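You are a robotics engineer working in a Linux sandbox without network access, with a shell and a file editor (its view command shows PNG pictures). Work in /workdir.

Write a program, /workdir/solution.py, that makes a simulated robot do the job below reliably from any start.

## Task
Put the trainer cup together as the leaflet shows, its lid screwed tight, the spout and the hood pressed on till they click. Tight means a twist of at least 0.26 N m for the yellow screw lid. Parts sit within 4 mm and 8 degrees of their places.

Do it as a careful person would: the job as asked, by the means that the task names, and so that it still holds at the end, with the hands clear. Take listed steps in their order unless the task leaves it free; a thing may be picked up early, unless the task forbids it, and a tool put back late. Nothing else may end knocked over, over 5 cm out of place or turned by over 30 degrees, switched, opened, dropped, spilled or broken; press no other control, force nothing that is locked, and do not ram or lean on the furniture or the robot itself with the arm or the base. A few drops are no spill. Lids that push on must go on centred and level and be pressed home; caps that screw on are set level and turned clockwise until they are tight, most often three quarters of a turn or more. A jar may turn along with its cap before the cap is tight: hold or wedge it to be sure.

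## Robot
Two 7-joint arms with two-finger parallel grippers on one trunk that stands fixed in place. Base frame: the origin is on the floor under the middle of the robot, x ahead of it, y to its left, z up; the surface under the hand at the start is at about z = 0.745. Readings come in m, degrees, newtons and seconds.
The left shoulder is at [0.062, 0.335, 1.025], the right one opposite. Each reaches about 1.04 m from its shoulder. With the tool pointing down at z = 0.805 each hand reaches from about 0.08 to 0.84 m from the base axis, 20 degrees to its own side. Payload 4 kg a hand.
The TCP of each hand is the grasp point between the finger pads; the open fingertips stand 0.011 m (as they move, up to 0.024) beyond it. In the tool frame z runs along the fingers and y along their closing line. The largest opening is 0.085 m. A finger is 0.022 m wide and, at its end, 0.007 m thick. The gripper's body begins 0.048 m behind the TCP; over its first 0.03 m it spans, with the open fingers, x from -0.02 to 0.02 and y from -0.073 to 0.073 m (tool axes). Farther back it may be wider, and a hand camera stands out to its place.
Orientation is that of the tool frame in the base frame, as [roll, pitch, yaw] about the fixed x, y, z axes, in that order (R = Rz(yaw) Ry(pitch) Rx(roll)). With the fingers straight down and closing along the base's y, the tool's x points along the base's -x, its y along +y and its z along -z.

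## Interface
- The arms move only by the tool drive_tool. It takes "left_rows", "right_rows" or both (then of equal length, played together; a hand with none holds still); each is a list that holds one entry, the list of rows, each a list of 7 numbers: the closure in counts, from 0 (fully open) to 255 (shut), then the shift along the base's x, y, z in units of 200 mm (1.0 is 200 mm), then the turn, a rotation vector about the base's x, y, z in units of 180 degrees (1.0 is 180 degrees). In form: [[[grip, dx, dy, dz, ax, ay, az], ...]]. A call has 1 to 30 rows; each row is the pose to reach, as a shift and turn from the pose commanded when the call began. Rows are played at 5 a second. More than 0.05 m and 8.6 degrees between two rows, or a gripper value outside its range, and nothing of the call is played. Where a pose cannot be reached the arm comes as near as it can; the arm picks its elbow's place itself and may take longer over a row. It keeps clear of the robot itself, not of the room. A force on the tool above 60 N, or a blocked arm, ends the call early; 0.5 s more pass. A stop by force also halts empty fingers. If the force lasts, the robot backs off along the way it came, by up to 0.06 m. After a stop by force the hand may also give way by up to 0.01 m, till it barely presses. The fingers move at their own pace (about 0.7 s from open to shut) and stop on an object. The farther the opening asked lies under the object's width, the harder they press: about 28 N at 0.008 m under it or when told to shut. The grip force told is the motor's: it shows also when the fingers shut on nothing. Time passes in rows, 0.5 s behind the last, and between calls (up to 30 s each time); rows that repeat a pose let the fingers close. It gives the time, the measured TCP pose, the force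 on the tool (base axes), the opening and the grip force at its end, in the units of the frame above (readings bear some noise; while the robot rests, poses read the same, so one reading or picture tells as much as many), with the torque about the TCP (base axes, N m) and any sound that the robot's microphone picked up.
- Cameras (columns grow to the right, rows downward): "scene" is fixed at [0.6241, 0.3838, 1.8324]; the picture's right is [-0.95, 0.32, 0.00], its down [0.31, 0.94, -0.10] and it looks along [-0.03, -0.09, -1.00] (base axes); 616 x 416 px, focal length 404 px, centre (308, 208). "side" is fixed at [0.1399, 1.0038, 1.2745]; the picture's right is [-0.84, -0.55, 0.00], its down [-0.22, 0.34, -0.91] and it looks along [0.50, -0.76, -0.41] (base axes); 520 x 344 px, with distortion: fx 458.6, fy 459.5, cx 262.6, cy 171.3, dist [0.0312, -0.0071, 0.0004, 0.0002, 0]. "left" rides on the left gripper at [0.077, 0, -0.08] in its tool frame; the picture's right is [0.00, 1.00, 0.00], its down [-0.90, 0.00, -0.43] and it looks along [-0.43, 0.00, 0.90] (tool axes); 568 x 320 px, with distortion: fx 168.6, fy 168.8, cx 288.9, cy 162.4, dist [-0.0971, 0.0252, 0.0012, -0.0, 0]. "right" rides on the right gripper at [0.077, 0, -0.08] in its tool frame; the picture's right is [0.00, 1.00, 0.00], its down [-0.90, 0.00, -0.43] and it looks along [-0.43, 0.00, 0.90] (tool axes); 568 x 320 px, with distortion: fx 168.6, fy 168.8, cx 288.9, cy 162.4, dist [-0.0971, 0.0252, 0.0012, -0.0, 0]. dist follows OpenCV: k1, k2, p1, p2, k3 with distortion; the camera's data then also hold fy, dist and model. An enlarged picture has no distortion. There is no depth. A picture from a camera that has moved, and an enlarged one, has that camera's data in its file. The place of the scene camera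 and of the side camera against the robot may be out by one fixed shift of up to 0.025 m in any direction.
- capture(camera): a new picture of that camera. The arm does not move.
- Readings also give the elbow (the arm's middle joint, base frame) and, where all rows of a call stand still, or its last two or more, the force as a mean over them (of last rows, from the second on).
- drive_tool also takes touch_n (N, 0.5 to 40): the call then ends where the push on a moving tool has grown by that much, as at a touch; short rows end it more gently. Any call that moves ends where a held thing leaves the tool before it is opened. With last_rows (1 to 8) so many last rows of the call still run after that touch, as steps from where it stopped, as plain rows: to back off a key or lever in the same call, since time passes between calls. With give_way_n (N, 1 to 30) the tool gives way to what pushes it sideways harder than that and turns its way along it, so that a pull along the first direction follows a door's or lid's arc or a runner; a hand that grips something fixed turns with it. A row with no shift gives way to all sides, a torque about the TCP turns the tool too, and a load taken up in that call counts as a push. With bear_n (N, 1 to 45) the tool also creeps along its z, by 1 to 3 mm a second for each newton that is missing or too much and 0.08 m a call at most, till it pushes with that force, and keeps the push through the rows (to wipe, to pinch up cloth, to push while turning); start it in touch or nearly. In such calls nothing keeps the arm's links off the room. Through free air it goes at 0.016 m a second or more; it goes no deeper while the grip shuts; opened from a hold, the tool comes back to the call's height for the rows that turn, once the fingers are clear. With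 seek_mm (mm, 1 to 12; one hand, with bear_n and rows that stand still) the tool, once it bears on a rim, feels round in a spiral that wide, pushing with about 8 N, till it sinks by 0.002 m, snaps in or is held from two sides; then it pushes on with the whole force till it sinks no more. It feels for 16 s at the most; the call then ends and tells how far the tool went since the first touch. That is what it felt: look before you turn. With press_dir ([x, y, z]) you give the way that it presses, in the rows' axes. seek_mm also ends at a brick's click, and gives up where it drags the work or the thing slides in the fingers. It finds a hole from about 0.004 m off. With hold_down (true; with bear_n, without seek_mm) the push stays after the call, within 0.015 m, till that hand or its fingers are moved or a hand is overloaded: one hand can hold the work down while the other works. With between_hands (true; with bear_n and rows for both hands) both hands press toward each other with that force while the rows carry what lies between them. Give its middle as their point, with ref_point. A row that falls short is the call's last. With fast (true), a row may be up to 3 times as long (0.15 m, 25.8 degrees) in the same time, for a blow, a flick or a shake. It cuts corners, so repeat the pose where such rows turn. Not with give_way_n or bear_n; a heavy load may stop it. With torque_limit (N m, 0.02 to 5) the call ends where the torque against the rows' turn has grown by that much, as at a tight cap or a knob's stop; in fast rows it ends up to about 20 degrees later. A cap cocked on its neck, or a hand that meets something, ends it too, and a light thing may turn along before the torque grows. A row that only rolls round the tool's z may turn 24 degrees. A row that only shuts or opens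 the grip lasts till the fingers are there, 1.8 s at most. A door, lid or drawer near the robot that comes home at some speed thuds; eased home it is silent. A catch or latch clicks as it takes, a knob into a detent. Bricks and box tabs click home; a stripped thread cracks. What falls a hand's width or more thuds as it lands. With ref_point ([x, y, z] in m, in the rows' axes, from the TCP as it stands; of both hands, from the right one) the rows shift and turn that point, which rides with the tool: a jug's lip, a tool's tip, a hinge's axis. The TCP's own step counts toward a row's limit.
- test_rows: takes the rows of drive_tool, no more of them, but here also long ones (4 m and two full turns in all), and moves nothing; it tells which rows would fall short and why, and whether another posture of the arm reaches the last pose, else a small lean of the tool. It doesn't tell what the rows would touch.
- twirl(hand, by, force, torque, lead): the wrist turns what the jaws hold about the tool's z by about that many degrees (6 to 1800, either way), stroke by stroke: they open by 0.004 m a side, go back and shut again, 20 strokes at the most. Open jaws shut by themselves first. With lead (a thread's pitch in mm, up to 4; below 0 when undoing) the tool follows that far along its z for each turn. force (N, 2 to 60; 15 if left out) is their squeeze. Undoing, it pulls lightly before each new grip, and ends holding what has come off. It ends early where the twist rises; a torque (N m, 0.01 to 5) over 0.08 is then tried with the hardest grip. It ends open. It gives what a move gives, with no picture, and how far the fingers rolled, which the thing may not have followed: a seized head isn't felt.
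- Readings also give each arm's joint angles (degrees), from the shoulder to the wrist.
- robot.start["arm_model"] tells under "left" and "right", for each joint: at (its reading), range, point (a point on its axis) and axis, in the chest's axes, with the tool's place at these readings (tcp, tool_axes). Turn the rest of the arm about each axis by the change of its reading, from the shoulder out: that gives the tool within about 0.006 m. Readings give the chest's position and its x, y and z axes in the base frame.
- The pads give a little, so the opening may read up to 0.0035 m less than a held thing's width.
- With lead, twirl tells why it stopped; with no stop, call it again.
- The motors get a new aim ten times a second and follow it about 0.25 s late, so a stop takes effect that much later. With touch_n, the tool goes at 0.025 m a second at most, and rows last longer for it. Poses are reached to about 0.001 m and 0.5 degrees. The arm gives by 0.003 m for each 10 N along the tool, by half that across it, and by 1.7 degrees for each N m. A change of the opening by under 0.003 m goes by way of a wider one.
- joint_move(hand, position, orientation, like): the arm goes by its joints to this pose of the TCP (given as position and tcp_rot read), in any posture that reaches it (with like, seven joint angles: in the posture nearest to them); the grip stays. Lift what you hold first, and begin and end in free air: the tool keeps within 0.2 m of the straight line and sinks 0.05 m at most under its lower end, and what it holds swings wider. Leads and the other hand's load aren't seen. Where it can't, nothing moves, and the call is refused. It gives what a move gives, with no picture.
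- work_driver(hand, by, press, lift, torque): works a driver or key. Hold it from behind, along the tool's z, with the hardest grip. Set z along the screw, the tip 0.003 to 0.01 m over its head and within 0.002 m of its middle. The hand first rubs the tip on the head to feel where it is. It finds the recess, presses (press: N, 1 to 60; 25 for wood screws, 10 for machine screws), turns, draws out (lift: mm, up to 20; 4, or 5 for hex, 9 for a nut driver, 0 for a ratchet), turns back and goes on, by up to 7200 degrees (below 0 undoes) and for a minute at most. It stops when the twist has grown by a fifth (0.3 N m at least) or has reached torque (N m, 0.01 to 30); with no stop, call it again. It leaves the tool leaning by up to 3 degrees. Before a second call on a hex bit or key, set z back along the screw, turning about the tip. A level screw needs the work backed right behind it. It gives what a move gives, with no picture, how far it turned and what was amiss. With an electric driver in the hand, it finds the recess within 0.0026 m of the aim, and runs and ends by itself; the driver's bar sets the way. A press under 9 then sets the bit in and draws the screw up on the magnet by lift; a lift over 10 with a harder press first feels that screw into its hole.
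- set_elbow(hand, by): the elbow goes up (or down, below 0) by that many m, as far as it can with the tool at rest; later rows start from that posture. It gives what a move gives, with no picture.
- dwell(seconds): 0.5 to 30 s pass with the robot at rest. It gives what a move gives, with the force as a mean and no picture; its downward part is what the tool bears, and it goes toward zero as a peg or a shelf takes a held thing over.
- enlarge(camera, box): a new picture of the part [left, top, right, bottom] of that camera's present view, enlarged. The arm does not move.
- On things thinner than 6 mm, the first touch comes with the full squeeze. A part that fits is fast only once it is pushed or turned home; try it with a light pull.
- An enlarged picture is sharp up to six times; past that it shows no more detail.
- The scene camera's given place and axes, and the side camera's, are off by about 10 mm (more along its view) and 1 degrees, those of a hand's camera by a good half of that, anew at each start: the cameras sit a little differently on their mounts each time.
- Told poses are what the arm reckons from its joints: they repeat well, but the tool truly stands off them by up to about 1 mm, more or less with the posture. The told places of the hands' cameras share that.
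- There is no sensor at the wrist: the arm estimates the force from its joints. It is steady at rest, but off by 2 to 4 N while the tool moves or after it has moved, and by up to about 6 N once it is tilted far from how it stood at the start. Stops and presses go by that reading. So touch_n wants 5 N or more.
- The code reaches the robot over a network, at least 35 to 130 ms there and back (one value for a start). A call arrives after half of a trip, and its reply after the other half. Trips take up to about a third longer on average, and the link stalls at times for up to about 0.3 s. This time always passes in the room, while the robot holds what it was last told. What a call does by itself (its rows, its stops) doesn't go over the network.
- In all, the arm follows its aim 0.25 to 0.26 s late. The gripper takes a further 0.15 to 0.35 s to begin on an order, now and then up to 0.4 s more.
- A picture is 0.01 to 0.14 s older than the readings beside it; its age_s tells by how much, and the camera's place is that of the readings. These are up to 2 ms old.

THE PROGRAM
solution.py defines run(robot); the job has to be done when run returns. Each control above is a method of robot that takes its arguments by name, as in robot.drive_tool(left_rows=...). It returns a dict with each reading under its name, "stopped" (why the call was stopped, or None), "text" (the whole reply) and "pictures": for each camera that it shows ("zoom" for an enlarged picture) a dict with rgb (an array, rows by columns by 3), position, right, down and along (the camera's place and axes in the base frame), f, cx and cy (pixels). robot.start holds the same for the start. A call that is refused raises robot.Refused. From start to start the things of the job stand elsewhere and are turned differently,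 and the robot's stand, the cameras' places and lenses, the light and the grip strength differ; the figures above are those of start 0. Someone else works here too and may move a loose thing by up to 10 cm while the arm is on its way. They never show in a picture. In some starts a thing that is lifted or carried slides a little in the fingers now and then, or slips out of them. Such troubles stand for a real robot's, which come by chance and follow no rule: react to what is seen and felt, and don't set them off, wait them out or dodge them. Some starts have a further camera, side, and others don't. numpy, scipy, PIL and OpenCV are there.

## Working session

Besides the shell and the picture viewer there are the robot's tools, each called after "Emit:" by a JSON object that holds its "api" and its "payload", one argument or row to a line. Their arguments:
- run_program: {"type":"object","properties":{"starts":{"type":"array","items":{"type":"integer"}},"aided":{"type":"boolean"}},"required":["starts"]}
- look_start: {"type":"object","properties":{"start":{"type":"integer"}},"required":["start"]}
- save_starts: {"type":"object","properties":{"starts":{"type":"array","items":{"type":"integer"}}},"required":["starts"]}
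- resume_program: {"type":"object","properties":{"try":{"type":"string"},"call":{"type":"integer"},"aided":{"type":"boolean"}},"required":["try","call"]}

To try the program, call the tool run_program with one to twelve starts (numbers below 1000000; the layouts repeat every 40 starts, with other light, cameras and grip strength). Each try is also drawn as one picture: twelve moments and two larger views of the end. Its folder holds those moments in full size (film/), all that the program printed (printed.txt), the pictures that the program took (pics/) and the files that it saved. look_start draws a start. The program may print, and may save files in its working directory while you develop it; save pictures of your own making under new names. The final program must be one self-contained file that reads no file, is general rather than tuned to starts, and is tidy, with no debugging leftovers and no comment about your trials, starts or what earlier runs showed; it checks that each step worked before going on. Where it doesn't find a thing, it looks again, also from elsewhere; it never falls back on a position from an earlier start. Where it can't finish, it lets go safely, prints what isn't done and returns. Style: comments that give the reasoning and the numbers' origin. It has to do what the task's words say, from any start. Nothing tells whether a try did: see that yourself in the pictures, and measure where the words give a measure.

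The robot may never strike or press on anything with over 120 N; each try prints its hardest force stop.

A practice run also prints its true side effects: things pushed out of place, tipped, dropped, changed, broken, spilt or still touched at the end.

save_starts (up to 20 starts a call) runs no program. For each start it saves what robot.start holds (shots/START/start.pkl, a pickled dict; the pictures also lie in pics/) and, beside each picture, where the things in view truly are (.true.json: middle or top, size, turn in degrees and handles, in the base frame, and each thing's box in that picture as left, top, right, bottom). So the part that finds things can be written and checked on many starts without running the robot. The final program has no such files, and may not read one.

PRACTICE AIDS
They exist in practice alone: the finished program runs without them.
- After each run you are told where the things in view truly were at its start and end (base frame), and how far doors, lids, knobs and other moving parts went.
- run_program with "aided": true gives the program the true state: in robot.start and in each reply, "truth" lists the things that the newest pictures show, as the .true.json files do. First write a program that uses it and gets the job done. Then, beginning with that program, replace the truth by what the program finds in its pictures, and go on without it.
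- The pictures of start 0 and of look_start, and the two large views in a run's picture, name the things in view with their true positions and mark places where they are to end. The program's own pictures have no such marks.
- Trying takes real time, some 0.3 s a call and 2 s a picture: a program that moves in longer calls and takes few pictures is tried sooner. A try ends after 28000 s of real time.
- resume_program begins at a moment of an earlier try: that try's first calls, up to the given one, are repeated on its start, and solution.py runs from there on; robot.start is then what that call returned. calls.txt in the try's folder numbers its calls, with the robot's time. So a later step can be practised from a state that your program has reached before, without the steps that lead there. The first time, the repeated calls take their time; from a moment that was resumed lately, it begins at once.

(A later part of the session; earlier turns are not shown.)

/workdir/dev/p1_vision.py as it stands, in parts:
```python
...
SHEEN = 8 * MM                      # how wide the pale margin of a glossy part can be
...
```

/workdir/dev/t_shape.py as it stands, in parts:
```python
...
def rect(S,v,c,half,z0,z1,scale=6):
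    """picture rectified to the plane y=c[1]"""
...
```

```bash
cd /workdir
sed -n '/join screw lid/,$p' runs/021_start43/trace.txt | grep -v "cam \[\|locate\|plan_grip" | cut -c1-210
```

```text
 179.0 #125  > join screw lid
 179.0 #125   > pick screw lid
 183.8 #126    . drive l 19  [ 545.1 -125.7  868.7] o72.4 g0 F [-0.1 -0.5 -0.3] q [40 59 -9 44  8 78 -3]  
 183.8 #128    FIT 29 li0.99
 183.8 #128          screw lid [ 546.  -125.3  746.3] lean 0.0 err[-0.   0.7  1.3] tilt 0.0/0 
 185.2 #129    . drive l 3  [ 546.7 -127.2  818.1] o72.4 g0 F [ 1.8 -2.   0.2] q [40 62 -9 46  8 72 -3]  
 187.8 #130    . drive l 10 {'touch_n': 6} [ 546.4 -126.8  781.2] o72.4 g0 F [0.7 0.9 0.2] q [40 64 -9 48  8 68 -3]  
 187.8 #130    > close_on screw lid
 187.8 #131     FIT 30 li0.85
 187.8 #131           screw lid [ 545.4 -125.3  744.8] lean 0.1 err[-0.6  0.7 -0.2] tilt 0.1/0 
 189.4 #132     . drive l 2  [ 546.4 -126.9  781.5] o58.8 g41 F [ 0.5  1.  -0.3] q [40 64 -9 48  8 68 -3]  
 190.4 #133     . drive l 2  [ 546.6 -126.5  801.4] o58.8 g41 F [ 0.1  0.9 -1.9] q [40 63 -9 48  8 70 -3]  
 190.4 #133    < close_on True
 190.4 #133   > offer screw lid [0. 0. 0.]
 195.6 #134    . drive l 23  [285.2 209.5 928.4] o58.8 g41 F [ 1.4  2.2 -0.9] q [ 26   3  -1 129  -1  49 -26]  
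 195.6 #136    FIT 31 li0.97 li0.95 cu0.66 cu0.00 ri0.70 ri0.70 ba0.07 ba0.00 ri0.90 ri0.07
 195.6 #136          screw lid [283.7 210.  892.8] lean 0.9 err[-0.1  1.3  0.8] tilt 0.9/0 held [-0.4  0.4 16.1] [ 0.2 -0.3]
 195.6 #136          cup [283.  211.2 745.1] lean 0.0 err[0.  1.2 0.1] tilt 0.0/0 yaw 0.0/-88.0 
 197.1 #137    . drive l 3  [284.3 210.5 926.1] o58.8 g41 F [ 0.   1.6 -1.5] q [ 26   2  -2 129   0  48 -28]  
 199.8 #138    . drive l 10 {'touch_n': 6} [284.3 210.3 882.8] o58.8 g42 F [0. 1. 1.] q [ 26   8  -2 134   1  37 -28] stopped in row 10 (left hand): the force on the tool changed by as much as was asked; the  
 199.8 #138   < offer np.True_
 201.5 #139   . drive l 2  [284.4 210.2 882.8] o72.8 g0 F [0.3 0.2 0.7] q [ 26   8  -2 134   1  37 -28]  
 201.5 #139   > sits screw lid 0.101
 203.3 #140    . drive l 6  [282.9 211.1 936.6] o72.8 g0 F [-0.3  0.4 -1.9] q [ 26   1  -2 128   0  50 -28]  
 203.3 #142    FIT 32 li0.97 li0.98 cu0.86 cu0.00 ri0.53 ri0.58 ba0.00 ba0.00 ri0.00 ri0.00
 203.3 #142          screw lid [283.  211.4 846.6] lean 0.8 err[0.1 0.7 0.6] tilt 0.8/0 
 203.3 #142          cup [283.  211.7 745.1] lean 0.0 err[-0.   0.7  0.1] tilt 0.0/0 yaw 0.0/-88.0 
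 203.3 #142   < sits True
 203.3 #142  > screw
 208.0 #143   . drive l 19  [283.  211.7 936. ] o72.8 g0 F [ 0.1  0.1 -1.8] q [  27    1    0  128    0   51 -163]  
 209.4 #144   . drive r 4  [282.1 166.6 815.8] o68.4 g0 F [-1.8 -3.2  1. ] q [  1  92 -50 128  42 -48  60]  
 212.1 #145   . drive r 10 {'touch_n': 8} [282.4 205.4 808.9] o68.4 g0 F [-3.4 -2.6 -1.2] q [  6  93 -52 123  39 -48  59]  
 214.3 #146   . drive r 2  [282.4 205.1 809. ] o57.6 g44 F [-3.4 -2.6 -1.2] q [  6  93 -52 123  39 -48  59]  
 215.9 #147   . drive l 5  [282.8 211.6 880.9] o72.8 g0 F [-0.1  1.  -0.5] q [  27    9    0  134   -1   37 -162]  
 217.9 #148   . drive l 2  [282.5 211.5 881.7] o58.4 g43 F [-0.7  0.6 -1. ] q [  26    8    0  134   -1   37 -161]  
 222.1 #149   . drive l 8 {'bear_n': 6, 'torque_limit': 0.28} [282.8 211.7 879.5] o58.4 g42 F [-0.9  1.4  5.6] q [  7  10 -23 134   6  37 -28]  
 226.4 #150   . drive l 8 {'bear_n': 6, 'torque_limit': 0.28} [282.5 211.3 877.7] o58.4 g42 F [ 0.5 -0.2  2.2] q [-19  17 -54 133  20  39  97]  
 227.5 #151   . drive l 1 {'bear_n': 6, 'torque_limit': 0.28} [282.8 211.6 877.5] o58.4 g42 F [-1.3  0.7  5.9] q [-22  18 -60 133  24  40 110]  
 229.3 #152   . drive l 2  [282.6 211.5 877.5] o71.2 g0 F [ 0.5 -0.4 -1.2] q [-22  18 -60 133  24  40 110]  
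 230.1 #153   . drive l 1  [282.8 211.4 875.9] o71.2 g0 F [ 0.8  0.3 -0.9] q [-22  19 -59 133  24  40 110]  
 232.6 #154   . drive l 8  [282.8 211.1 875.4] o71.2 g0 F [ 1.1 -0.2 -0.7] q [ 65  11  44 136 -13  37   3]  
 235.3 #155   . drive l 9  [283.2 211.8 876.1] o71.2 g0 F [2.8 0.7 0.3] q [  92   36   95  136  -45   58 -102]  
 237.2 #156   . drive l 2  [282.6 211.4 876.3] o59.2 g43 F [1.7 0.  3.1] q [  91   36   95  136  -45   58 -102]  
 241.6 #157   . drive l 9 {'bear_n': 6, 'torque_limit': 0.28} [282.5 211.4 874.4] o58.8 g43 F [-1.1 -0.1  6.8] q [ 71  13  51 136 -15  38   3]  
 243.0 #158   . drive l 2 {'bear_n': 6, 'torque_limit': 0.28} [282.7 211.7 874. ] o58.8 g43 F [-1.2  1.1  3.7] q [ 63  11  41 136 -12  37  32]  
 245.2 #159   . drive l 2  [282.1 211.6 874. ] o70.8 g0 F [ 0.3  1.  -2.2] q [ 64  11  41 136 -12  37  31]  
 246.0 #160   . drive l 1  [283.2 211.8 873. ] o70.8 g0 F [ 0.1  0.6 -1.9] q [ 63  11  41 136 -12  36  33]  
 248.1 #161   . drive l 2  [282.5 211.5 873.5] o58.8 g43 F [0.2 1.  1.4] q [ 62  11  41 136 -13  37  33]  
 251.2 #162   . drive l 21 {'bear_n': 6, 'torque_limit': 0.28} [282.8 211.2 872.9] o58.8 g43 F [-0.6  0.3 -1.1] q [ 48  10  24 135  -7  36  92] stopped in row 14 (left hand): the torque grew by the amount asked
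 253.6 #163   . drive l 5 {'bear_n': 8, 'torque_limit': 0.8} [283.6 211.3 872.3] o58.8 g43 F [-1.7 -1.3  5.9] q [ 47  10  22 136  -7  36  98]  
 253.6 #163   > twist
 256.8 #166   < twist np.float64(0.6183333333333333)
 258.5 #167   . drive l 2  [283.9 211.3 872.3] o70.8 g0 F [ 0.  -0.9 -0.6] q [ 47  10  22 135  -7  36  99]  
 258.5 #167   > twist
 261.7 #170   < twist np.float64(0.2916666666666667)
 263.2 #171   . drive r 2  [282.9 205.4 808.9] o67.6 g0 F [-2.9 -1.1 -2.8] q [  6  93 -52 123  39 -49  59]  
 265.2 #172   . drive r 7  [281.4 106.9 826.6] o67.6 g0 F [-1.5 -0.6 -1.9] q [ -8  91 -47 135  47 -48  60]  
 266.1 #173   . drive l 2  [282.4 212.1 928.7] o70.8 g0 F [ 1.   1.2 -1.5] q [ 48   2  22 130  -1  49  93]  
 268.3 #174   . drive l 8  [282.4 211.5 925.9] o70.8 g0 F [0.7 0.7 0.1] q [ 46   2  19 130  -1  48 139]  
 268.3 #174   > sits screw lid 0.095
 269.8 #175    . drive l 5  [282.  211.7 926. ] o70.8 g0 F [ 0.6  1.  -1.7] q [ 46   2  19 130  -1  48 139]  
 269.8 #177    FIT 33 li0.94 li0.98 cu0.88 cu0.00 ri0.57 ri0.65 ba0.00 ba0.00 ri0.00 ri0.00
 269.8 #177          screw lid [281.8 211.7 840.3] lean 1.2 err[-0.1  1.1  0.3] tilt 1.2/0 
 269.8 #177          cup [282.1 212.2 745.1] lean 0.0 err[0.1 1.2 0.1] tilt 0.0/0 yaw 0.0/-88.0 
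 269.8 #177   < sits True
 269.8 #177  > join spout
 269.8 #177   > pick spout
 269.8 #177    > park_right
 272.6 #178     . drive r 9  [ 360.4   29.6 1000.3] o67.6 g0 F [-1.8 -2.1  0.3] q [-36  75 -80 132  50  -8  34]  
 278.2 #179     . joint r 0  [ 320.2 -350.4 1000.2] o67.6 g0 F [-0.2  1.5 -0.2] q [-13  -3  -8 118   0  65  35]  
 283.6 #180    . drive l 21  [413.6  88.6 875.2] o25.2 g0 F [-1.  -0.1 -0.3] q [ 60  31  38 105 -24  52  25]  
 283.6 #182    FIT 34 sp0.42
 283.6 #182          spout [410.7  91.2 735.2] lean 0.1 err[-4.3  3.2 -9.8] tilt 0.1/0 
 283.6 #182    > search spout
 287.2 #183     . drive l 14  [ 472.6  101.  1043.1] o25.2 g0 F [ 0.3  0.4 -1. ] q [ 71  25  58  86 -18  73 -28]  
 290.5 #186     . drive l 13  [ 430.3   53.9 1043.7] o25.2 g0 F [ 1.6  0.3 -0.8] q [ 66  18  42  90 -16  69  23]  
 293.0 #189    . drive l 8  [416.5  88.  878.5] o25.2 g0 F [ 1.1 -1.2 -0.3] q [ 61  31  40 105 -25  52  25]  
 293.0 #191    FIT 35 sp0.46
 293.0 #191          spout [410.3  91.2 734.8] lean 0.0 err[ -4.7   3.1 -10.2] tilt 0.0/0 
 293.0 #191    > search spout
 296.5 #192     . drive l 14  [ 472.9  100.8 1044.3] o25.2 g0 F [ 1.4 -1.3 -1.3] q [ 72  26  60  86 -19  74 -26]  
 299.9 #195     . drive l 13  [ 429.8   53.4 1044.2] o25.2 g0 F [ 0.1 -0.6 -1.9] q [ 67  18  43  90 -16  69  24]  
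 302.4 #198    . drive l 8  [416.   87.5 878.8] o25.2 g0 F [1.2 0.5 0. ] q [ 62  32  41 105 -26  53  26]  
 302.4 #200    FIT 36 sp0.60
 302.4 #200          spout [415.7  88.1 747.8] lean 0.0 err[0.8 0.1 2.8] tilt 0.0/0 
 303.9 #201    . drive l 3  [416.7  86.7 816.7] o25.2 g0 F [ 0.  -1.3 -0.1] q [ 58  38  35 108 -31  44  30]  
 305.8 #202    . drive l 7 {'touch_n': 6} [416.6  86.1 794. ] o25.2 g0 F [-0.2  0.8 -0.4] q [ 56  40  33 109 -33  41  32]  
 305.8 #202    > close_on spout
 305.8 #203     FIT 37 sp0.98
 305.8 #203           spout [415.   88.5 745.3] lean 0.2 err[0.  0.5 0.3] tilt 0.2/0 
 306.9 #204     . drive l 2 {'touch_n': 6} [415.3  87.1 793.7] o25.2 g0 F [ 0.3  0.3 -1.2] q [ 56  40  33 109 -33  41  32]  
 308.4 #205     . drive l 2  [415.3  87.1 793.7] o10.8 g44 F [ 0.   0.4 -1.1] q [ 56  40  33 109 -33  41  32]  
 309.4 #206     . drive l 2  [415.1  87.  814.3] o10.8 g44 F [ 1.   0.1 -1.2] q [ 58  38  36 109 -32  44  31]  
 309.4 #206    < close_on True
 309.4 #206   > offer spout [0. 0. 0.]
 312.8 #207    . drive l 13  [283.4 209.9 941. ] o10.8 g44 F [ 0.3 -0.4 -0.7] q [ 85  -1  59 129   0  51 -27]  
 319.4 #208    . joint r 0  [ 360.2   29.9 1000. ] o67.6 g0 F [-0.4 -1.  -2.1] q [-36  76 -82 132  48  -6  36]  
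 322.3 #209    . drive r 12  [280.4 108.1 826.2] o67.6 g0 F [-1.6 -2.1 -0.4] q [ -8  91 -47 135  47 -47  61]  
 322.3 #211    FIT 38 sp0.93 sp1.00 cu0.67 cu0.00 ri0.65 ri0.65 ba0.00 ba0.00 ri0.00 ri0.00 li0.97 li0.96
 322.3 #211          spout [282.9 210.4 892.6] lean 0.7 err[0.1 1.4 0.6] tilt 0.7/0 held [ 0.7  0.3 23.6] [0.7 0.7]
 322.3 #211          cup [282.4 212.4 745.1] lean 0.0 err[0.4 1.4 0.1] tilt 0.0/0 yaw 0.0/-88.0 
 324.0 #212    . drive l 3  [282.3 210.9 940.8] o10.8 g44 F [ 1.5 -1.2 -1. ] q [ 86  -2  58 130   2  51 -28]  
 325.9 #213    . drive l 5 {'touch_n': 6} [283.  210.9 920.8] o10.8 g44 F [-0.1  0.  -1.8] q [ 84   2  59 132  -3  46 -22] stopped in row 5 (left hand): the force on the tool changed by as much as was asked; th
 325.9 #213   < offer np.True_
 325.9 #213   > press spout
 326.6 #214    . drive l 1  [282.4 211.2 920.9] o10.8 g44 F [ 0.7 -0.1 -2.7] q [ 84   2  59 132  -3  46 -22]  
 326.6 #214   < press True
 328.0 #215   . drive l 2  [282.4 211.2 920.9] o24.8 g0 F [ 0.4 -0.4 -2.4] q [ 84   2  59 132  -3  46 -22]  
 328.0 #215   > sits spout 0.127
 329.5 #216    . drive l 5  [281.4 212.4 953.7] o24.8 g0 F [ 1.6 -1.8 -3.5] q [ 85  -4  56 128   4  54 -32]  
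 329.5 #218    FIT 39 sp0.87 sp0.87 cu0.72 cu0.00 ri0.62 ri0.45 ba0.00 ba0.00 ri0.00 ri0.00 li0.91 li0.97
 329.5 #218          spout [282.4 209.5 872.7] lean 2.4 err[-0.5 -0.7  0.7] tilt 2.4/0 
 329.5 #218          cup [282.6 211.9 745.1] lean 0.0 err[-0.4  0.9  0.1] tilt 0.0/0 yaw 0.0/-88.0 
 329.5 #218   < sits True
 329.5 #218  > join hood
 329.5 #218   > pick hood
 334.1 #219    . drive l 15  [625.7  78.9 873.1] o68.0 g0 F [ 1.6  0.6 -0.9] q [ 40  53  38  62 -31  73  19]  
 334.1 #221    FIT 40 ho0.97
 334.1 #221          hood [625.6  79.4 746.2] lean 0.3 err[-0.5  1.4 -2.8] tilt 0.3/0 
 335.5 #222    . drive l 3  [626.9  77.8 820.8] o68.0 g0 F [-0.2  0.4  0.8] q [ 40  57  36  64 -32  68  20]  
 338.0 #223    . drive l 10 {'touch_n': 6} [626.1  78.  781.4] o68.0 g0 F [ 1.5  1.7 -0.3] q [ 40  60  36  66 -34  64  21]  
 338.0 #223    > close_on hood
 338.0 #224     FIT 41 ho0.00
 338.0 #224           hood [625.6  79.4 746.2] lean 0.3 err[95.5 26.4 -2.8] tilt 0.3/0 
 338.0 #224    < close_on False
 339.3 #225    . drive l 3  [625.8  78.3 842.8] o68.0 g0 F [-0.1 -0.2 -2.5] q [ 40  55  37  63 -32  70  19]  
 340.9 #226    . drive l 5  [626.4  78.3 872.2] o68.0 g0 F [ 0.  -0.1  0. ] q [ 40  54  38  61 -31  74  18]  
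 343.0 #228    . drive l 7  [534.5  51.  877.5] o68.0 g0 F [ 0.6  0.2 -0.7] q [ 51  45  38  80 -28  65  22]  
 343.0 #230    FIT 42 ho0.96
 343.0 #230          hood [529.2  53.9 746.8] lean 0.1 err[-0.7  0.9 -2.2] tilt 0.1/0 
 344.4 #231    . drive l 3  [530.1  53.1 820.8] o68.0 g0 F [0.3 0.7 0.5] q [ 50  48  35  84 -31  58  24]  
 346.9 #232    . drive l 10 {'touch_n': 6} [529.9  53.  782.4] o68.0 g0 F [0.9 0.4 0.3] q [ 49  52  34  85 -33  54  26]  
 346.9 #232    > close_on hood
 346.9 #233     FIT 43 ho0.87
 346.9 #233           hood [528.9  53.8 748.3] lean 0.1 err[-1.   0.8 -0.7] tilt 0.1/0 
 348.4 #234     . drive l 2  [529.9  52.8 782.6] o54.0 g39 F [0.7 0.  0.5] q [ 49  52  34  85 -33  54  26]  
 349.3 #235     . drive l 2  [529.7  52.5 803. ] o54.0 g38 F [ 2.3 -0.5 -2.9] q [ 49  50  34  84 -32  56  25]  
 349.3 #235    < close_on True
 349.3 #235   > offer hood [0. 0. 0.]
 353.4 #236    . drive l 17  [283.8 210.2 950.9] o54.0 g39 F [ 0.1 -1.  -1.7] q [ 82  -2  55 128   1  54 -28]  
 353.4 #238    FIT 44 ho0.84 ho0.91 cu0.69 cu0.00 ri0.69 ri0.58 ba0.00 ba0.00 ri0.00 ri0.00 li0.97 li0.97 sp1.00 sp0.00
 353.4 #238          hood [283.2 210.8 918.2] lean 0.6 err[-0.6  1.   1.2] tilt 0.6/1 held [ 0.7  0.1 13.4] [0.2 0.3]
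 353.4 #238          cup [282.8 212.1 745.1] lean 0.0 err[-0.2  1.1  0.1] tilt 0.0/0 yaw 0.0/-88.0 
 355.0 #239    . drive l 3  [283.6 210.8 949.8] o54.0 g39 F [ 0.1 -2.  -1.6] q [ 82  -3  54 128   2  53 -30]  
 357.8 #240    . drive l 10 {'touch_n': 6} [283.7 210.8 905.7] o54.0 g39 F [1.3 0.3 1.8] q [ 78   6  55 133  -7  44 -18] stopped in row 10 (left hand): the force on the tool changed by as much as was asked; the
 357.8 #240   < offer np.True_
 357.8 #240   > press hood
 358.6 #241    . drive l 1  [283.7 210.8 905.6] o54.0 g38 F [ 1.2 -0.1  1.3] q [ 78   6  55 133  -7  44 -18]  
 358.6 #241   < press True
 360.0 #242   . drive l 2  [283.7 210.7 905.7] o68.0 g0 F [ 1.2 -0.3  0.5] q [ 78   6  55 133  -7  44 -18]  
 360.0 #242   > sits hood 0.127
 361.7 #243    . drive l 6  [282.2 212.3 964.6] o68.0 g0 F [ 0.2 -0.8 -1.7] q [ 82  -5  52 126   4  57 -33]  
 361.7 #245    FIT 45 ho0.73 ho0.99 cu0.65 cu0.00 ri0.66 ri0.59 ba0.00 ba0.00 ri0.00 ri0.00 li1.00 li0.98 sp0.00 sp0.00
 361.7 #245          hood [283.  211.5 871.3] lean 0.6 err[-0.8  0.6 -0.7] tilt 0.6/0 
 361.7 #245          cup [283.3 211.7 745.1] lean 0.0 err[-0.7  0.7  0.1] tilt 0.0/0 yaw 0.0/-88.0 
 361.7 #245   < sits True
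```

View /workdir/runs/021_start43/film.png

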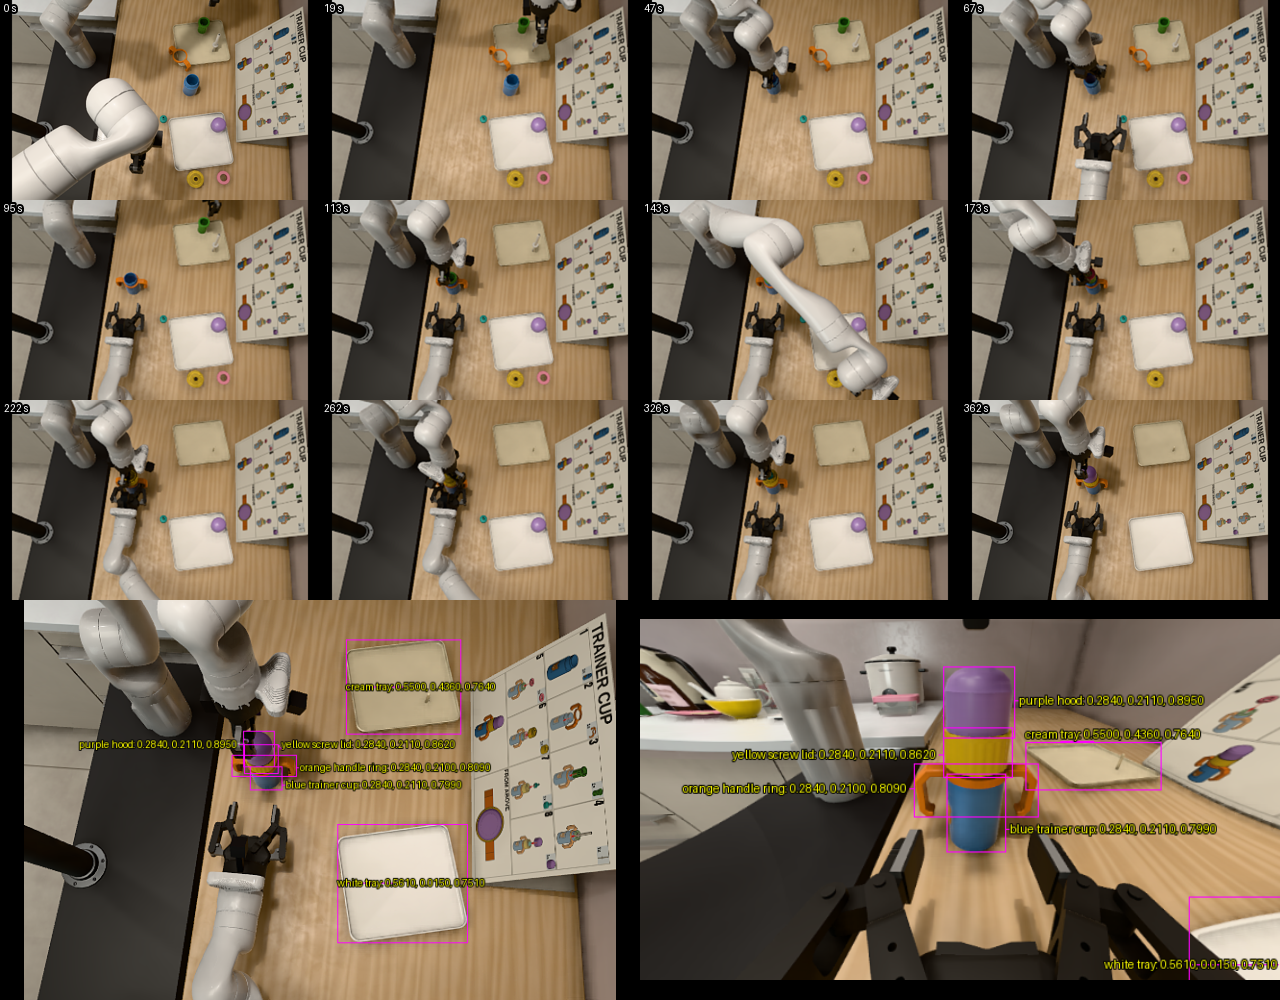

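```bash
cd /workdir && F='grep -v cam.\[\|plan_grip'; echo 43; sed -n '/stand cup/,/join handle/p' runs/021_start43/trace.txt | $F | grep -v "   [a-z ]* \[.*lean.*err" | cut -c1-190; echo 41;  sed -n '/join seal/,$p' runs/021_start41/trace.txt | $F | cut -c1-190; echo 45; tail -32 runs/021_start45/trace.txt | grep -v "cam \[" | cut -c1-190
```

```text
43
  41.7 #22    > stand cup [284. 210. 745.]
  44.3 #23     . drive l 10  [286.7 208.8 888.6] o48.4 g39 F [ 2.1  0.2 -0.6] q [ 22   8  -7 133   1  39 -29]  
  44.3 #24     FIT 4 cu0.78
  45.1 #25     . drive l 1  [285.3 210.1 872.8] o48.4 g40 F [ 1.2 -0.2  0. ] q [ 22  10  -7 135   2  35 -30]  
  46.8 #26     . drive l 7 {'touch_n': 6} [286.3 210.  861.2] o48.4 g40 F [1.3 0.2 1.1] q [ 22  12  -6 136   2  32 -30] stopped in row 5 (left hand): the force on the tool changed by as much
  48.1 #27     . drive l 2  [285.3 209.8 861.5] o62.4 g0 F [ 1.1 -0.5  0.1] q [ 22  12  -6 136   2  32 -30]  
  52.3 #28    . drive l 18  [284.7 208.1 898.2] o62.4 g0 F [ 1.2  0.1 -2. ] q [ 11   7 -20 132   4  42  67]  
  56.9 #30    . drive l 20  [285.1 208.4 898.3] o62.4 g0 F [ 0.  -0.3 -0.5] q [ 26   6  -2 132   0  42 -76]  
  59.1 #31    . drive l 8  [285.2 208.5 898.3] o62.4 g0 F [ 0.1  0.  -1.7] q [  29    6    1  132    0   42 -107]  
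  59.1 #32    FIT 5 ri0.82 ri0.63 ri0.80 ri0.84 ri0.87 ba0.72 ba0.94 ba0.92 ba0.95 ba0.79 ba0.70 ri0.93 ri0.81 ri0.86 ri0.76 ri0.73 ri0.57 li0.00 li0.62 li0.74 li0.86 li0.89 sp0.00 sp0.20 sp
  66.9 #33    . joint r 0  [ 359.9   30.3 1000.4] o85.2 g0 F [-1.3 -0.2 -2.9] q [-36  76 -81 132  47  -7  37]  
  70.3 #34    . drive r 12  [282.3 106.3 826.2] o68.4 g0 F [-1.8 -2.9  0.6] q [ -9  91 -48 134  48 -45  60]  
  70.3 #36    FIT 6 cu0.93
  70.3 #36    > bear_angle
  70.3 #37     FIT 7 cu0.93
  70.3 #37    < bear_angle np.float64(-1.9665809768637532)
  70.3 #37   > join handle ring
41
 153.7 #99   > join seal ring
 153.7 #99    > pick seal ring
 158.0 #100    . drive l 16  [422.6   0.5 863.3] o61.2 g0 F [ 0.8 -0.2 -0.8] q [ 39  32 -14 103  27  41 -28]  
 158.0 #101    locate seal ring True [426.3   3.3 743.8] lean 5 err[-3.3  2.9 -3.2] tilt 5.2/10
 158.0 #101    locate screw lid False [ 552.3 -116.8  744.2] lean 0 err[-0.7 -0.8 -0.8] tilt 0.1/0
 158.0 #101    locate spout False [416.6 150.9 744.3] lean 0 err[-0.4  0.9 -0.7] tilt 0.1/0
 158.0 #101    locate hood True [607.7 -29.5 746.4] lean 0 err[ 1.6  0.5 -2.6] tilt 0.0/0
 158.0 #102    FIT 22 ri0.90
 158.0 #102          seal ring [430.2   1.5 745.7] lean 10.5 err[-0.9  1.5 -1.4] tilt 10.5/10 
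 161.8 #103    . drive l 14  [425.8  -0.1 861.7] o61.2 g0 F [ 0.5 -0.9  1. ] q [ 31  35 -24 100  31  45  19]  
 163.1 #104    . drive l 3  [426.1  -0.1 786.4] o61.2 g0 F [1.3 0.  0.5] q [ 35  42 -18 104  37  34  13]  
 164.9 #105    . drive l 6 {'touch_n': 6} [426.2  -0.3 772.1] o61.2 g0 F [ 0.7 -0.3 -0.5] q [ 36  43 -16 104  38  32  12]  
 164.9 #105    > close_on seal ring
 164.9 #106     FIT 23 ri0.00
 164.9 #106           seal ring [430.2   1.5 745.7] lean 10.5 err[ 44.1 -40.5   0.6] tilt 10.5/0 
 164.9 #106    < close_on False
 166.2 #107    . drive l 3  [426.4  -0.8 832.8] o61.2 g0 F [-0.5 -0.2 -1.7] q [ 33  37 -21 102  34  41  17]  
 170.2 #108    . drive l 17  [425.6  -0.2 862.2] o61.2 g0 F [-1.   0.  -1.3] q [ 38  33 -13 100  23  43 -23]  
 170.2 #109    locate seal ring True [382.8  44.1 743.1] lean 8 err[-3.   2.5 -2. ] tilt 8.1/0
 170.2 #109    locate screw lid False [ 552.3 -116.8  744.2] lean 0 err[-0.7 -0.8 -0.8] tilt 0.1/0
 170.2 #109    locate spout False [416.6 150.9 744.3] lean 0 err[-0.4  0.9 -0.7] tilt 0.1/0
 170.2 #109    locate hood True [607.4 -29.5 746.7] lean 0 err[ 1.4  0.6 -2.3] tilt 0.0/0
 170.2 #109    > park_right
 173.0 #110     . drive r 9  [311.9  47.5 936.2] o68.4 g0 F [ 0.4  0.8 -1.2] q [-28  76 -68 135  54 -16  33] stopped in row 8 (right hand): the arm was blocked (hand on the other arm); the c
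 173.0 #110    !  park_right Trouble('the right hand was stopped in row 8 (right hand): the arm was blocked (hand on the other arm); the commanded pose is now the measured one')
 173.0 #110   !  pick Trouble('the right hand was stopped in row 8 (right hand): the arm was blocked (hand on the other arm); the commanded pose is now the measured one')
 173.0 #110  !  join Trouble('the right hand was stopped in row 8 (right hand): the arm was blocked (hand on the other arm); the commanded pose is now the measured one')
45
 145.7 #94      . drive l 8  [ 655.3  660.4 1044.1] o24.8 g0 F [ 0.   2.  -1.5] q [-25  52  22  26 -21  96  20]  
 149.0 #97      . drive l 13  [ 637.9  629.2 1044.5] o24.8 g0 F [-0.6  0.1 -0.6] q [-29  52  11  26 -17 101  77]  
 149.0 #99      locate straw True [720.8 415.2 749. ] lean 0 err[ 157.8 -167.7    0.5] tilt 0.1/0
 149.0 #99     > plan_grip straw
 149.0 #99     < plan_grip [718. 415. 888.] b7 t10
 153.4 #100    . drive l 13  [718.9 415.9 978.2] o24.8 g0 F [-1.1  1.7 -0.7] q [  2  46  25  53 -20  74  11]  
 153.4 #101    locate straw False [720.8 415.2 749. ] lean 0 err[ 157.8 -167.7    0.5] tilt 0.1/0
 153.4 #102    FIT 21 st0.48
 153.4 #102          straw [720.9 415.2 749. ] lean 0.1 err[ 157.9 -167.7    0.5] tilt 0.1/0 
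 153.4 #102    > search straw
 156.0 #103     . drive l 7  [ 733.6  423.4 1044.9] o24.8 g0 F [2.1 2.9 0. ] q [ -2  52  26  27 -21  95  -1]  
 159.2 #106     . drive l 13  [ 722.4  381.2 1044.3] o24.8 g0 F [ 1.3  1.3 -0.6] q [ -4  52  17  26 -20  98  55]  
 159.2 #108     locate straw True [775.2 320.4 749. ] lean 0 err[ 212.1 -262.5    0.5] tilt 0.1/0
 159.2 #108    > plan_grip straw
 159.2 #108    < plan_grip [772. 321. 888.] b-1 t10
 162.9 #109    . drive l 10  [773.  321.7 979. ] o24.8 g0 F [ 1.7  2.5 -1.3] q [  7  56  25  32 -22  85   7]  
 162.9 #110    locate straw True [822.7 401.  749. ] lean 0 err[ 259.7 -182.     0.5] tilt 0.0/0
 162.9 #110    locate spout False [551.8 223.1 746.9] lean 0 err[-0.1 -1.  -2.1] tilt 0.1/0
 162.9 #110    locate hood True [705.5 107.1 745.8] lean 0 err[0.5 0.1 0.8] tilt 0.0/0
 162.9 #110    > plan_grip straw
 162.9 #110    < plan_grip [817. 400. 889.] b5 t20
 165.3 #111    . drive l 7  [818.  401.1 979.1] o25.2 g0 F [-3.7  1.2 -1.8] q [  2  55  25  36 -23  72   9]  
 165.3 #112    locate straw True [855.1 463.  749. ] lean 0 err[ 292.1 -120.     0.5] tilt 0.0/0
 165.3 #112    > plan_grip straw
 165.3 #112    < plan_grip [847. 462. 888.] b9 t30
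 167.4 #113    . drive l 6  [839.3 456.4 983.1] o25.6 g4 F [-28.4  -7.1   5.5] q [ -1  52  26  45 -28  58  13]  
 167.4 #114    locate straw True [880.4 325.4 749. ] lean 0 err[ 317.5 -257.6    0.5] tilt 0.1/0
 167.4 #114    > plan_grip straw
 167.4 #114    < plan_grip [872. 326. 888.] b-1 t30
 170.4 #115    . drive l 8  [847.4 364.2 989.8] o25.6 g1 F [-4.4 -1.2  2.8] q [  8  54  28  40 -22  62   6] stopped in row 8 (left hand): the arm was blocked; the commanded pose is now the m
 170.4 #115   !  pick Trouble('the left hand was stopped in row 8 (left hand): the arm was blocked; the commanded pose is now the measured one')
 170.4 #115  !  join Trouble('the left hand was stopped in row 8 (left hand): the arm was blocked; the commanded pose is now the measured one')
```

View /workdir/runs/021_start45/film.png

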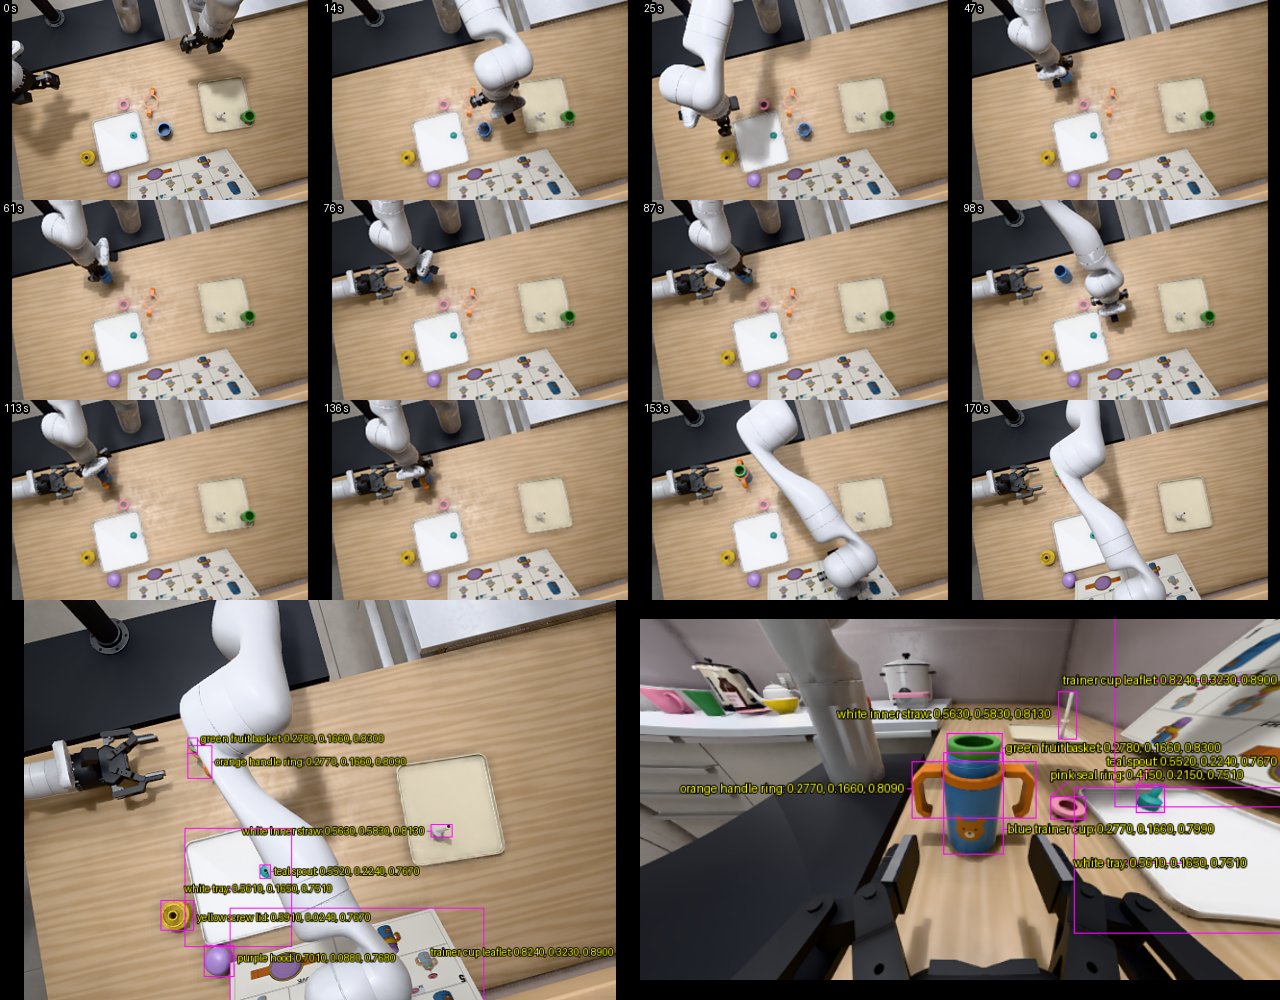

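```bash
cd /workdir && sed -n '/join straw/,+9p' runs/021_start45/trace.txt | cut -c1-150; grep "locate straw" runs/021_start45/trace.txt | head -2; for s in 42 46; do echo $s; sed -n '/join seal/,$p' runs/021_start$s/trace.txt | grep -v 'cam.\[\|plan_grip\|locate' | cut -c1-170 | head -36; done; python3 - <<'E'
import cv2,numpy as np
r=lambda s,i:cv2.imread('runs/021_start%d/fits/%03d.jpg'%(s,i))[:320]
cv2.imwrite('/tmp/a.png',np.vstack([np.hstack([r(45,20),r(43,7)])]))
E
```

```text
 138.0 #90   > join straw
 138.0 #90    > pick straw
 138.0 #90     > plan_grip straw
 138.0 #90     < plan_grip [629. 665. 887.] b30 t0
 143.1 #91     . drive l 21  [629.4 665.1 976.8] o24.8 g0 F [ 1.2  1.1 -0.4] q [-25  56  25  30 -21  96   7]  
 143.1 #92     locate straw False [629.5 665.  749. ] lean 0 err[66.4 81.9  0.5] tilt 0.1/0
 143.1 #93     FIT 20 st0.41
 143.1 #93           straw [630.4 665.2 749. ] lean 0.1 err[67.3 82.2  0.5] tilt 0.1/0 
 143.1 #93     > search straw
 145.7 #94      . drive l 8  [ 655.3  660.4 1044.1] o24.8 g0 F [ 0.   2.  -1.5] q [-25  52  22  26 -21  96  20]  
  24.6 #14    locate straw True [629.5 665.  749. ] lean 0 err[66.4 81.9  0.5] tilt 0.1/0
 143.1 #92     locate straw False [629.5 665.  749. ] lean 0 err[66.4 81.9  0.5] tilt 0.1/0
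42
 158.6 #98   > join seal ring
 158.6 #98    > pick seal ring
 162.7 #99     . drive l 15  [668.7 330.9 861.6] o61.2 g0 F [-0.5 -0.8  1.2] q [ 15  52  32  66 -26  69  16]  
 162.7 #101    FIT 22 ri0.93
 162.7 #101          seal ring [669.2 330.9 742.7] lean 0.4 err[-0.8 -0.1 -2.3] tilt 0.4/0 
 164.3 #102    . drive l 3  [669.6 328.1 784.5] o61.2 g0 F [-1.3 -0.7  0.7] q [ 15  57  31  69 -30  60  18]  
 166.1 #103    . drive l 6 {'touch_n': 6} [669.3 328.7 769. ] o61.2 g0 F [ 0.1 -1.3  1.4] q [ 15  58  30  70 -30  59  18]  
 166.1 #103    > close_on seal ring
 166.1 #104     FIT 23 ri0.87
 166.1 #104           seal ring [669.1 331.  744.2] lean 0.9 err[-1.  -0.  -0.8] tilt 0.9/0 
 168.1 #105     . drive l 2  [669.3 328.7 769.3] o46.7 g38 F [ 0.4 -1.2  0.9] q [ 15  58  30  70 -30  59  18]  
 169.1 #106     . drive l 2  [669.9 328.1 789.6] o46.7 g37 F [ 0.2 -1.1 -0.5] q [ 15  57  31  69 -29  61  18]  
 169.1 #106    < close_on True
 169.1 #106   > offer seal ring [0. 0. 0.]
 173.3 #107    . drive l 18  [291.7 206.9 915.9] o46.7 g37 F [-1.2 -0.5  0.8] q [ 65   5  40 130  -4  46 -22]  
 173.3 #109    FIT 24 ri0.80 ri0.87 cu0.91 cu0.00 ri0.63 ri0.70 ba1.00 ba0.93
 173.3 #109          seal ring [291.3 207.3 893.3] lean 6.8 err[-0.7  1.   0.3] tilt 6.8/7 held [-0.4  0.5 13.8] [ 0.6 -7. ]
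 173.3 #109          cup [290.7 210.4 745.1] lean 0.0 err[-1.3  1.4  0.1] tilt 0.0/0 yaw 0.0/-1.0 
 174.8 #110    . drive l 3  [290.8 206.7 913. ] o46.7 g38 F [-1.9 -0.1 -0.1] q [ 69   8  39 128   2  48 -32]  
 174.8 #112    FIT 25 ri0.85 ri0.78 cu0.89 cu0.00 ri0.67 ri0.72 ba1.00 ba0.80
 174.8 #112          seal ring [290.7 209.4 890.5] lean 0.6 err[-1.3  0.5  0.5] tilt 0.6/0 held [-0.2  0.6 13.7] [ 0.7 -7.5]
 174.8 #112          cup [290.7 210.1 745.1] lean 0.0 err[-1.3  1.1  0.1] tilt 0.0/0 yaw 0.0/-1.0 
 176.4 #113    . drive l 3  [290.8 206.5 913. ] o46.7 g37 F [-1.4 -1.   0.7] q [ 70   8  39 128   2  49 -32]  
 178.5 #114    . drive l 8 {'touch_n': 6} [290.4 207.  885.6] o46.7 g37 F [0.3 0.1 2.2] q [ 69  13  40 131  -2  42 -28] stopped in row 7 (left hand): the force on the too
 178.5 #114   < offer np.False_
 178.5 #114   > offer seal ring [0.  1.2 0. ]
 180.4 #115    . drive l 7  [290.6 207.8 913.4] o46.7 g37 F [-0.5 -0.3  0.4] q [ 71   8  40 128   2  49 -32]  
 180.4 #117    FIT 26 ri0.83 ri0.95 cu0.87 cu0.00 ri0.61 ri0.48 ba1.00 ba0.73
 180.4 #117          seal ring [290.4 210.9 891. ] lean 0.1 err[-0.6  0.9  1. ] tilt 0.1/1 held [-0.5  0.8 13.8] [ 0.7 -7.5]
 180.4 #117          cup [290.6 210.4 745.1] lean 0.0 err[-1.4  1.4  0.1] tilt 0.0/0 yaw 0.0/-1.0 
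 182.0 #118    . drive l 3  [290.5 207.8 913.4] o46.7 g37 F [-0.6 -0.1  0.2] q [ 71   8  40 128   2  49 -32]  
 184.1 #119    . drive l 8 {'touch_n': 6} [290.2 208.1 886.2] o46.7 g37 F [-0.5 -0.2  2. ] q [ 68  12  39 131  -1  42 -29] stopped in row 7 (left hand): the force on the 
 184.1 #119   < offer np.False_
 184.1 #119   > offer seal ring [ 0.  -1.2  0. ]
 186.1 #120    . drive l 7  [291.  209.1 913. ] o46.7 g38 F [-0.3 -1.  -0.2] q [ 69   8  39 128   2  49 -32]  
 186.1 #122    FIT 27 ri0.83 ri0.92 cu0.87 cu0.00 ri0.63 ri0.48 ba0.97 ba0.60
46
 160.2 #100  > join seal ring
 160.2 #100   > pick seal ring
 164.5 #101    . drive l 16  [749.3 303.3 863.4] o61.2 g0 F [ 0.5 -0.2  0.2] q [ 5 63  9 34 -8 83  4]  
 164.5 #103    FIT 22 ri0.57
 164.5 #103          seal ring [740.6 302.1 740.3] lean 30.0 err[-3.4  1.3 -5.6] tilt 30.0/0 
 166.1 #104    . drive l 3  [749.6 301.5 783.5] o61.2 g0 F [0.4 0.  1. ] q [  3  68   8  39 -10  74   4]  
 167.9 #105    . drive l 6 {'touch_n': 6} [750.2 302.1 768.5] o61.2 g0 F [ 0.9 -0.1  1.9] q [  3  69   7  39 -10  72   5]  
 167.9 #105    > close_on seal ring
 167.9 #106     FIT 23 ri0.41
 167.9 #106           seal ring [732.5 299.7 739.2] lean 62.1 err[-9.2 -1.1 -8.9] tilt 62.1/0 
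 167.9 #106    < close_on False
 169.2 #107    . drive l 3  [749.5 302.5 828.4] o61.2 g0 F [ 0.4 -0.7  0.4] q [  3  65   8  36 -10  79   4]  
 171.0 #108    . drive l 6  [750.  301.8 858.7] o61.2 g0 F [ 0.4 -1.   0.2] q [  3  64   7  33 -10  84   4]  
 171.0 #110    FIT 24 ri0.59
 171.0 #110          seal ring [740.2 301.5 740.8] lean 28.8 err[-3.9  0.8 -4.9] tilt 28.8/0 
 172.6 #111    . drive l 3  [748.6 303.1 784.7] o61.2 g0 F [ 1.3 -0.7  0.2] q [  2  66   8  44 -13  69   7]  
 174.4 #112    . drive l 6 {'touch_n': 6} [748.3 303.3 769.2] o61.2 g0 F [1.5 0.5 1.1] q [  2  67   8  45 -13  68   7]  
 174.4 #112    > close_on seal ring
 174.4 #113     FIT 25 ri0.47
 174.4 #113           seal ring [736.4 300.3 743.1] lean 62.0 err[-5.4  0.3 -5.1] tilt 62.0/0 
 174.4 #113    < close_on False
 175.7 #114    . drive l 3  [748.2 302.7 828.8] o61.2 g0 F [ 1.1 -0.9  1.2] q [  2  63   8  42 -12  74   6]  
 177.5 #115    . drive l 6  [748.3 302.4 859.1] o61.2 g0 F [ 1.5 -0.4  1.9] q [  2  62   8  39 -12  78   5]  
 177.5 #117    FIT 26 ri0.59
 177.5 #117          seal ring [740.3 301.4 740.3] lean 30.1 err[-3.7  0.9 -5.5] tilt 30.1/0 
 179.1 #118    . drive l 3  [749.5 304.1 783.9] o61.2 g0 F [0.4 0.  0.7] q [  1  68   7  40 -13  73   6]  
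 180.9 #119    . drive l 6 {'touch_n': 6} [749.6 304.2 768.5] o61.2 g0 F [ 2.4 -0.8  1.3] q [  1  68   7  41 -13  71   6]  
 180.9 #119    > close_on seal ring
 180.9 #120     FIT 27 ri0.50
 180.9 #120           seal ring [736.  299.3 744.9] lean 55.9 err[-6.1 -0.6 -2.8] tilt 55.9/0 
 180.9 #120    < close_on False
 182.2 #121    . drive l 3  [749.6 304.4 828.3] o61.2 g0 F [ 0.2  1.4 -0.2] q [  1  65   7  37 -12  78   5]  
 183.9 #122    . drive l 6  [749.3 303.9 858.5] o61.2 g0 F [1.2 0.  0.8] q [  1  64   7  34 -12  82   5]  
 183.9 #124    FIT 28 ri0.56
 183.9 #124          seal ring [740.2 301.  740.7] lean 31.1 err[-3.8  0.7 -5.1] tilt 31.1/0 
 185.6 #125    . drive l 3  [749.8 303.4 783.6] o61.2 g0 F [ 2.  -1.2  0.2] q [  0  68   6  38 -13  75   6]  
```

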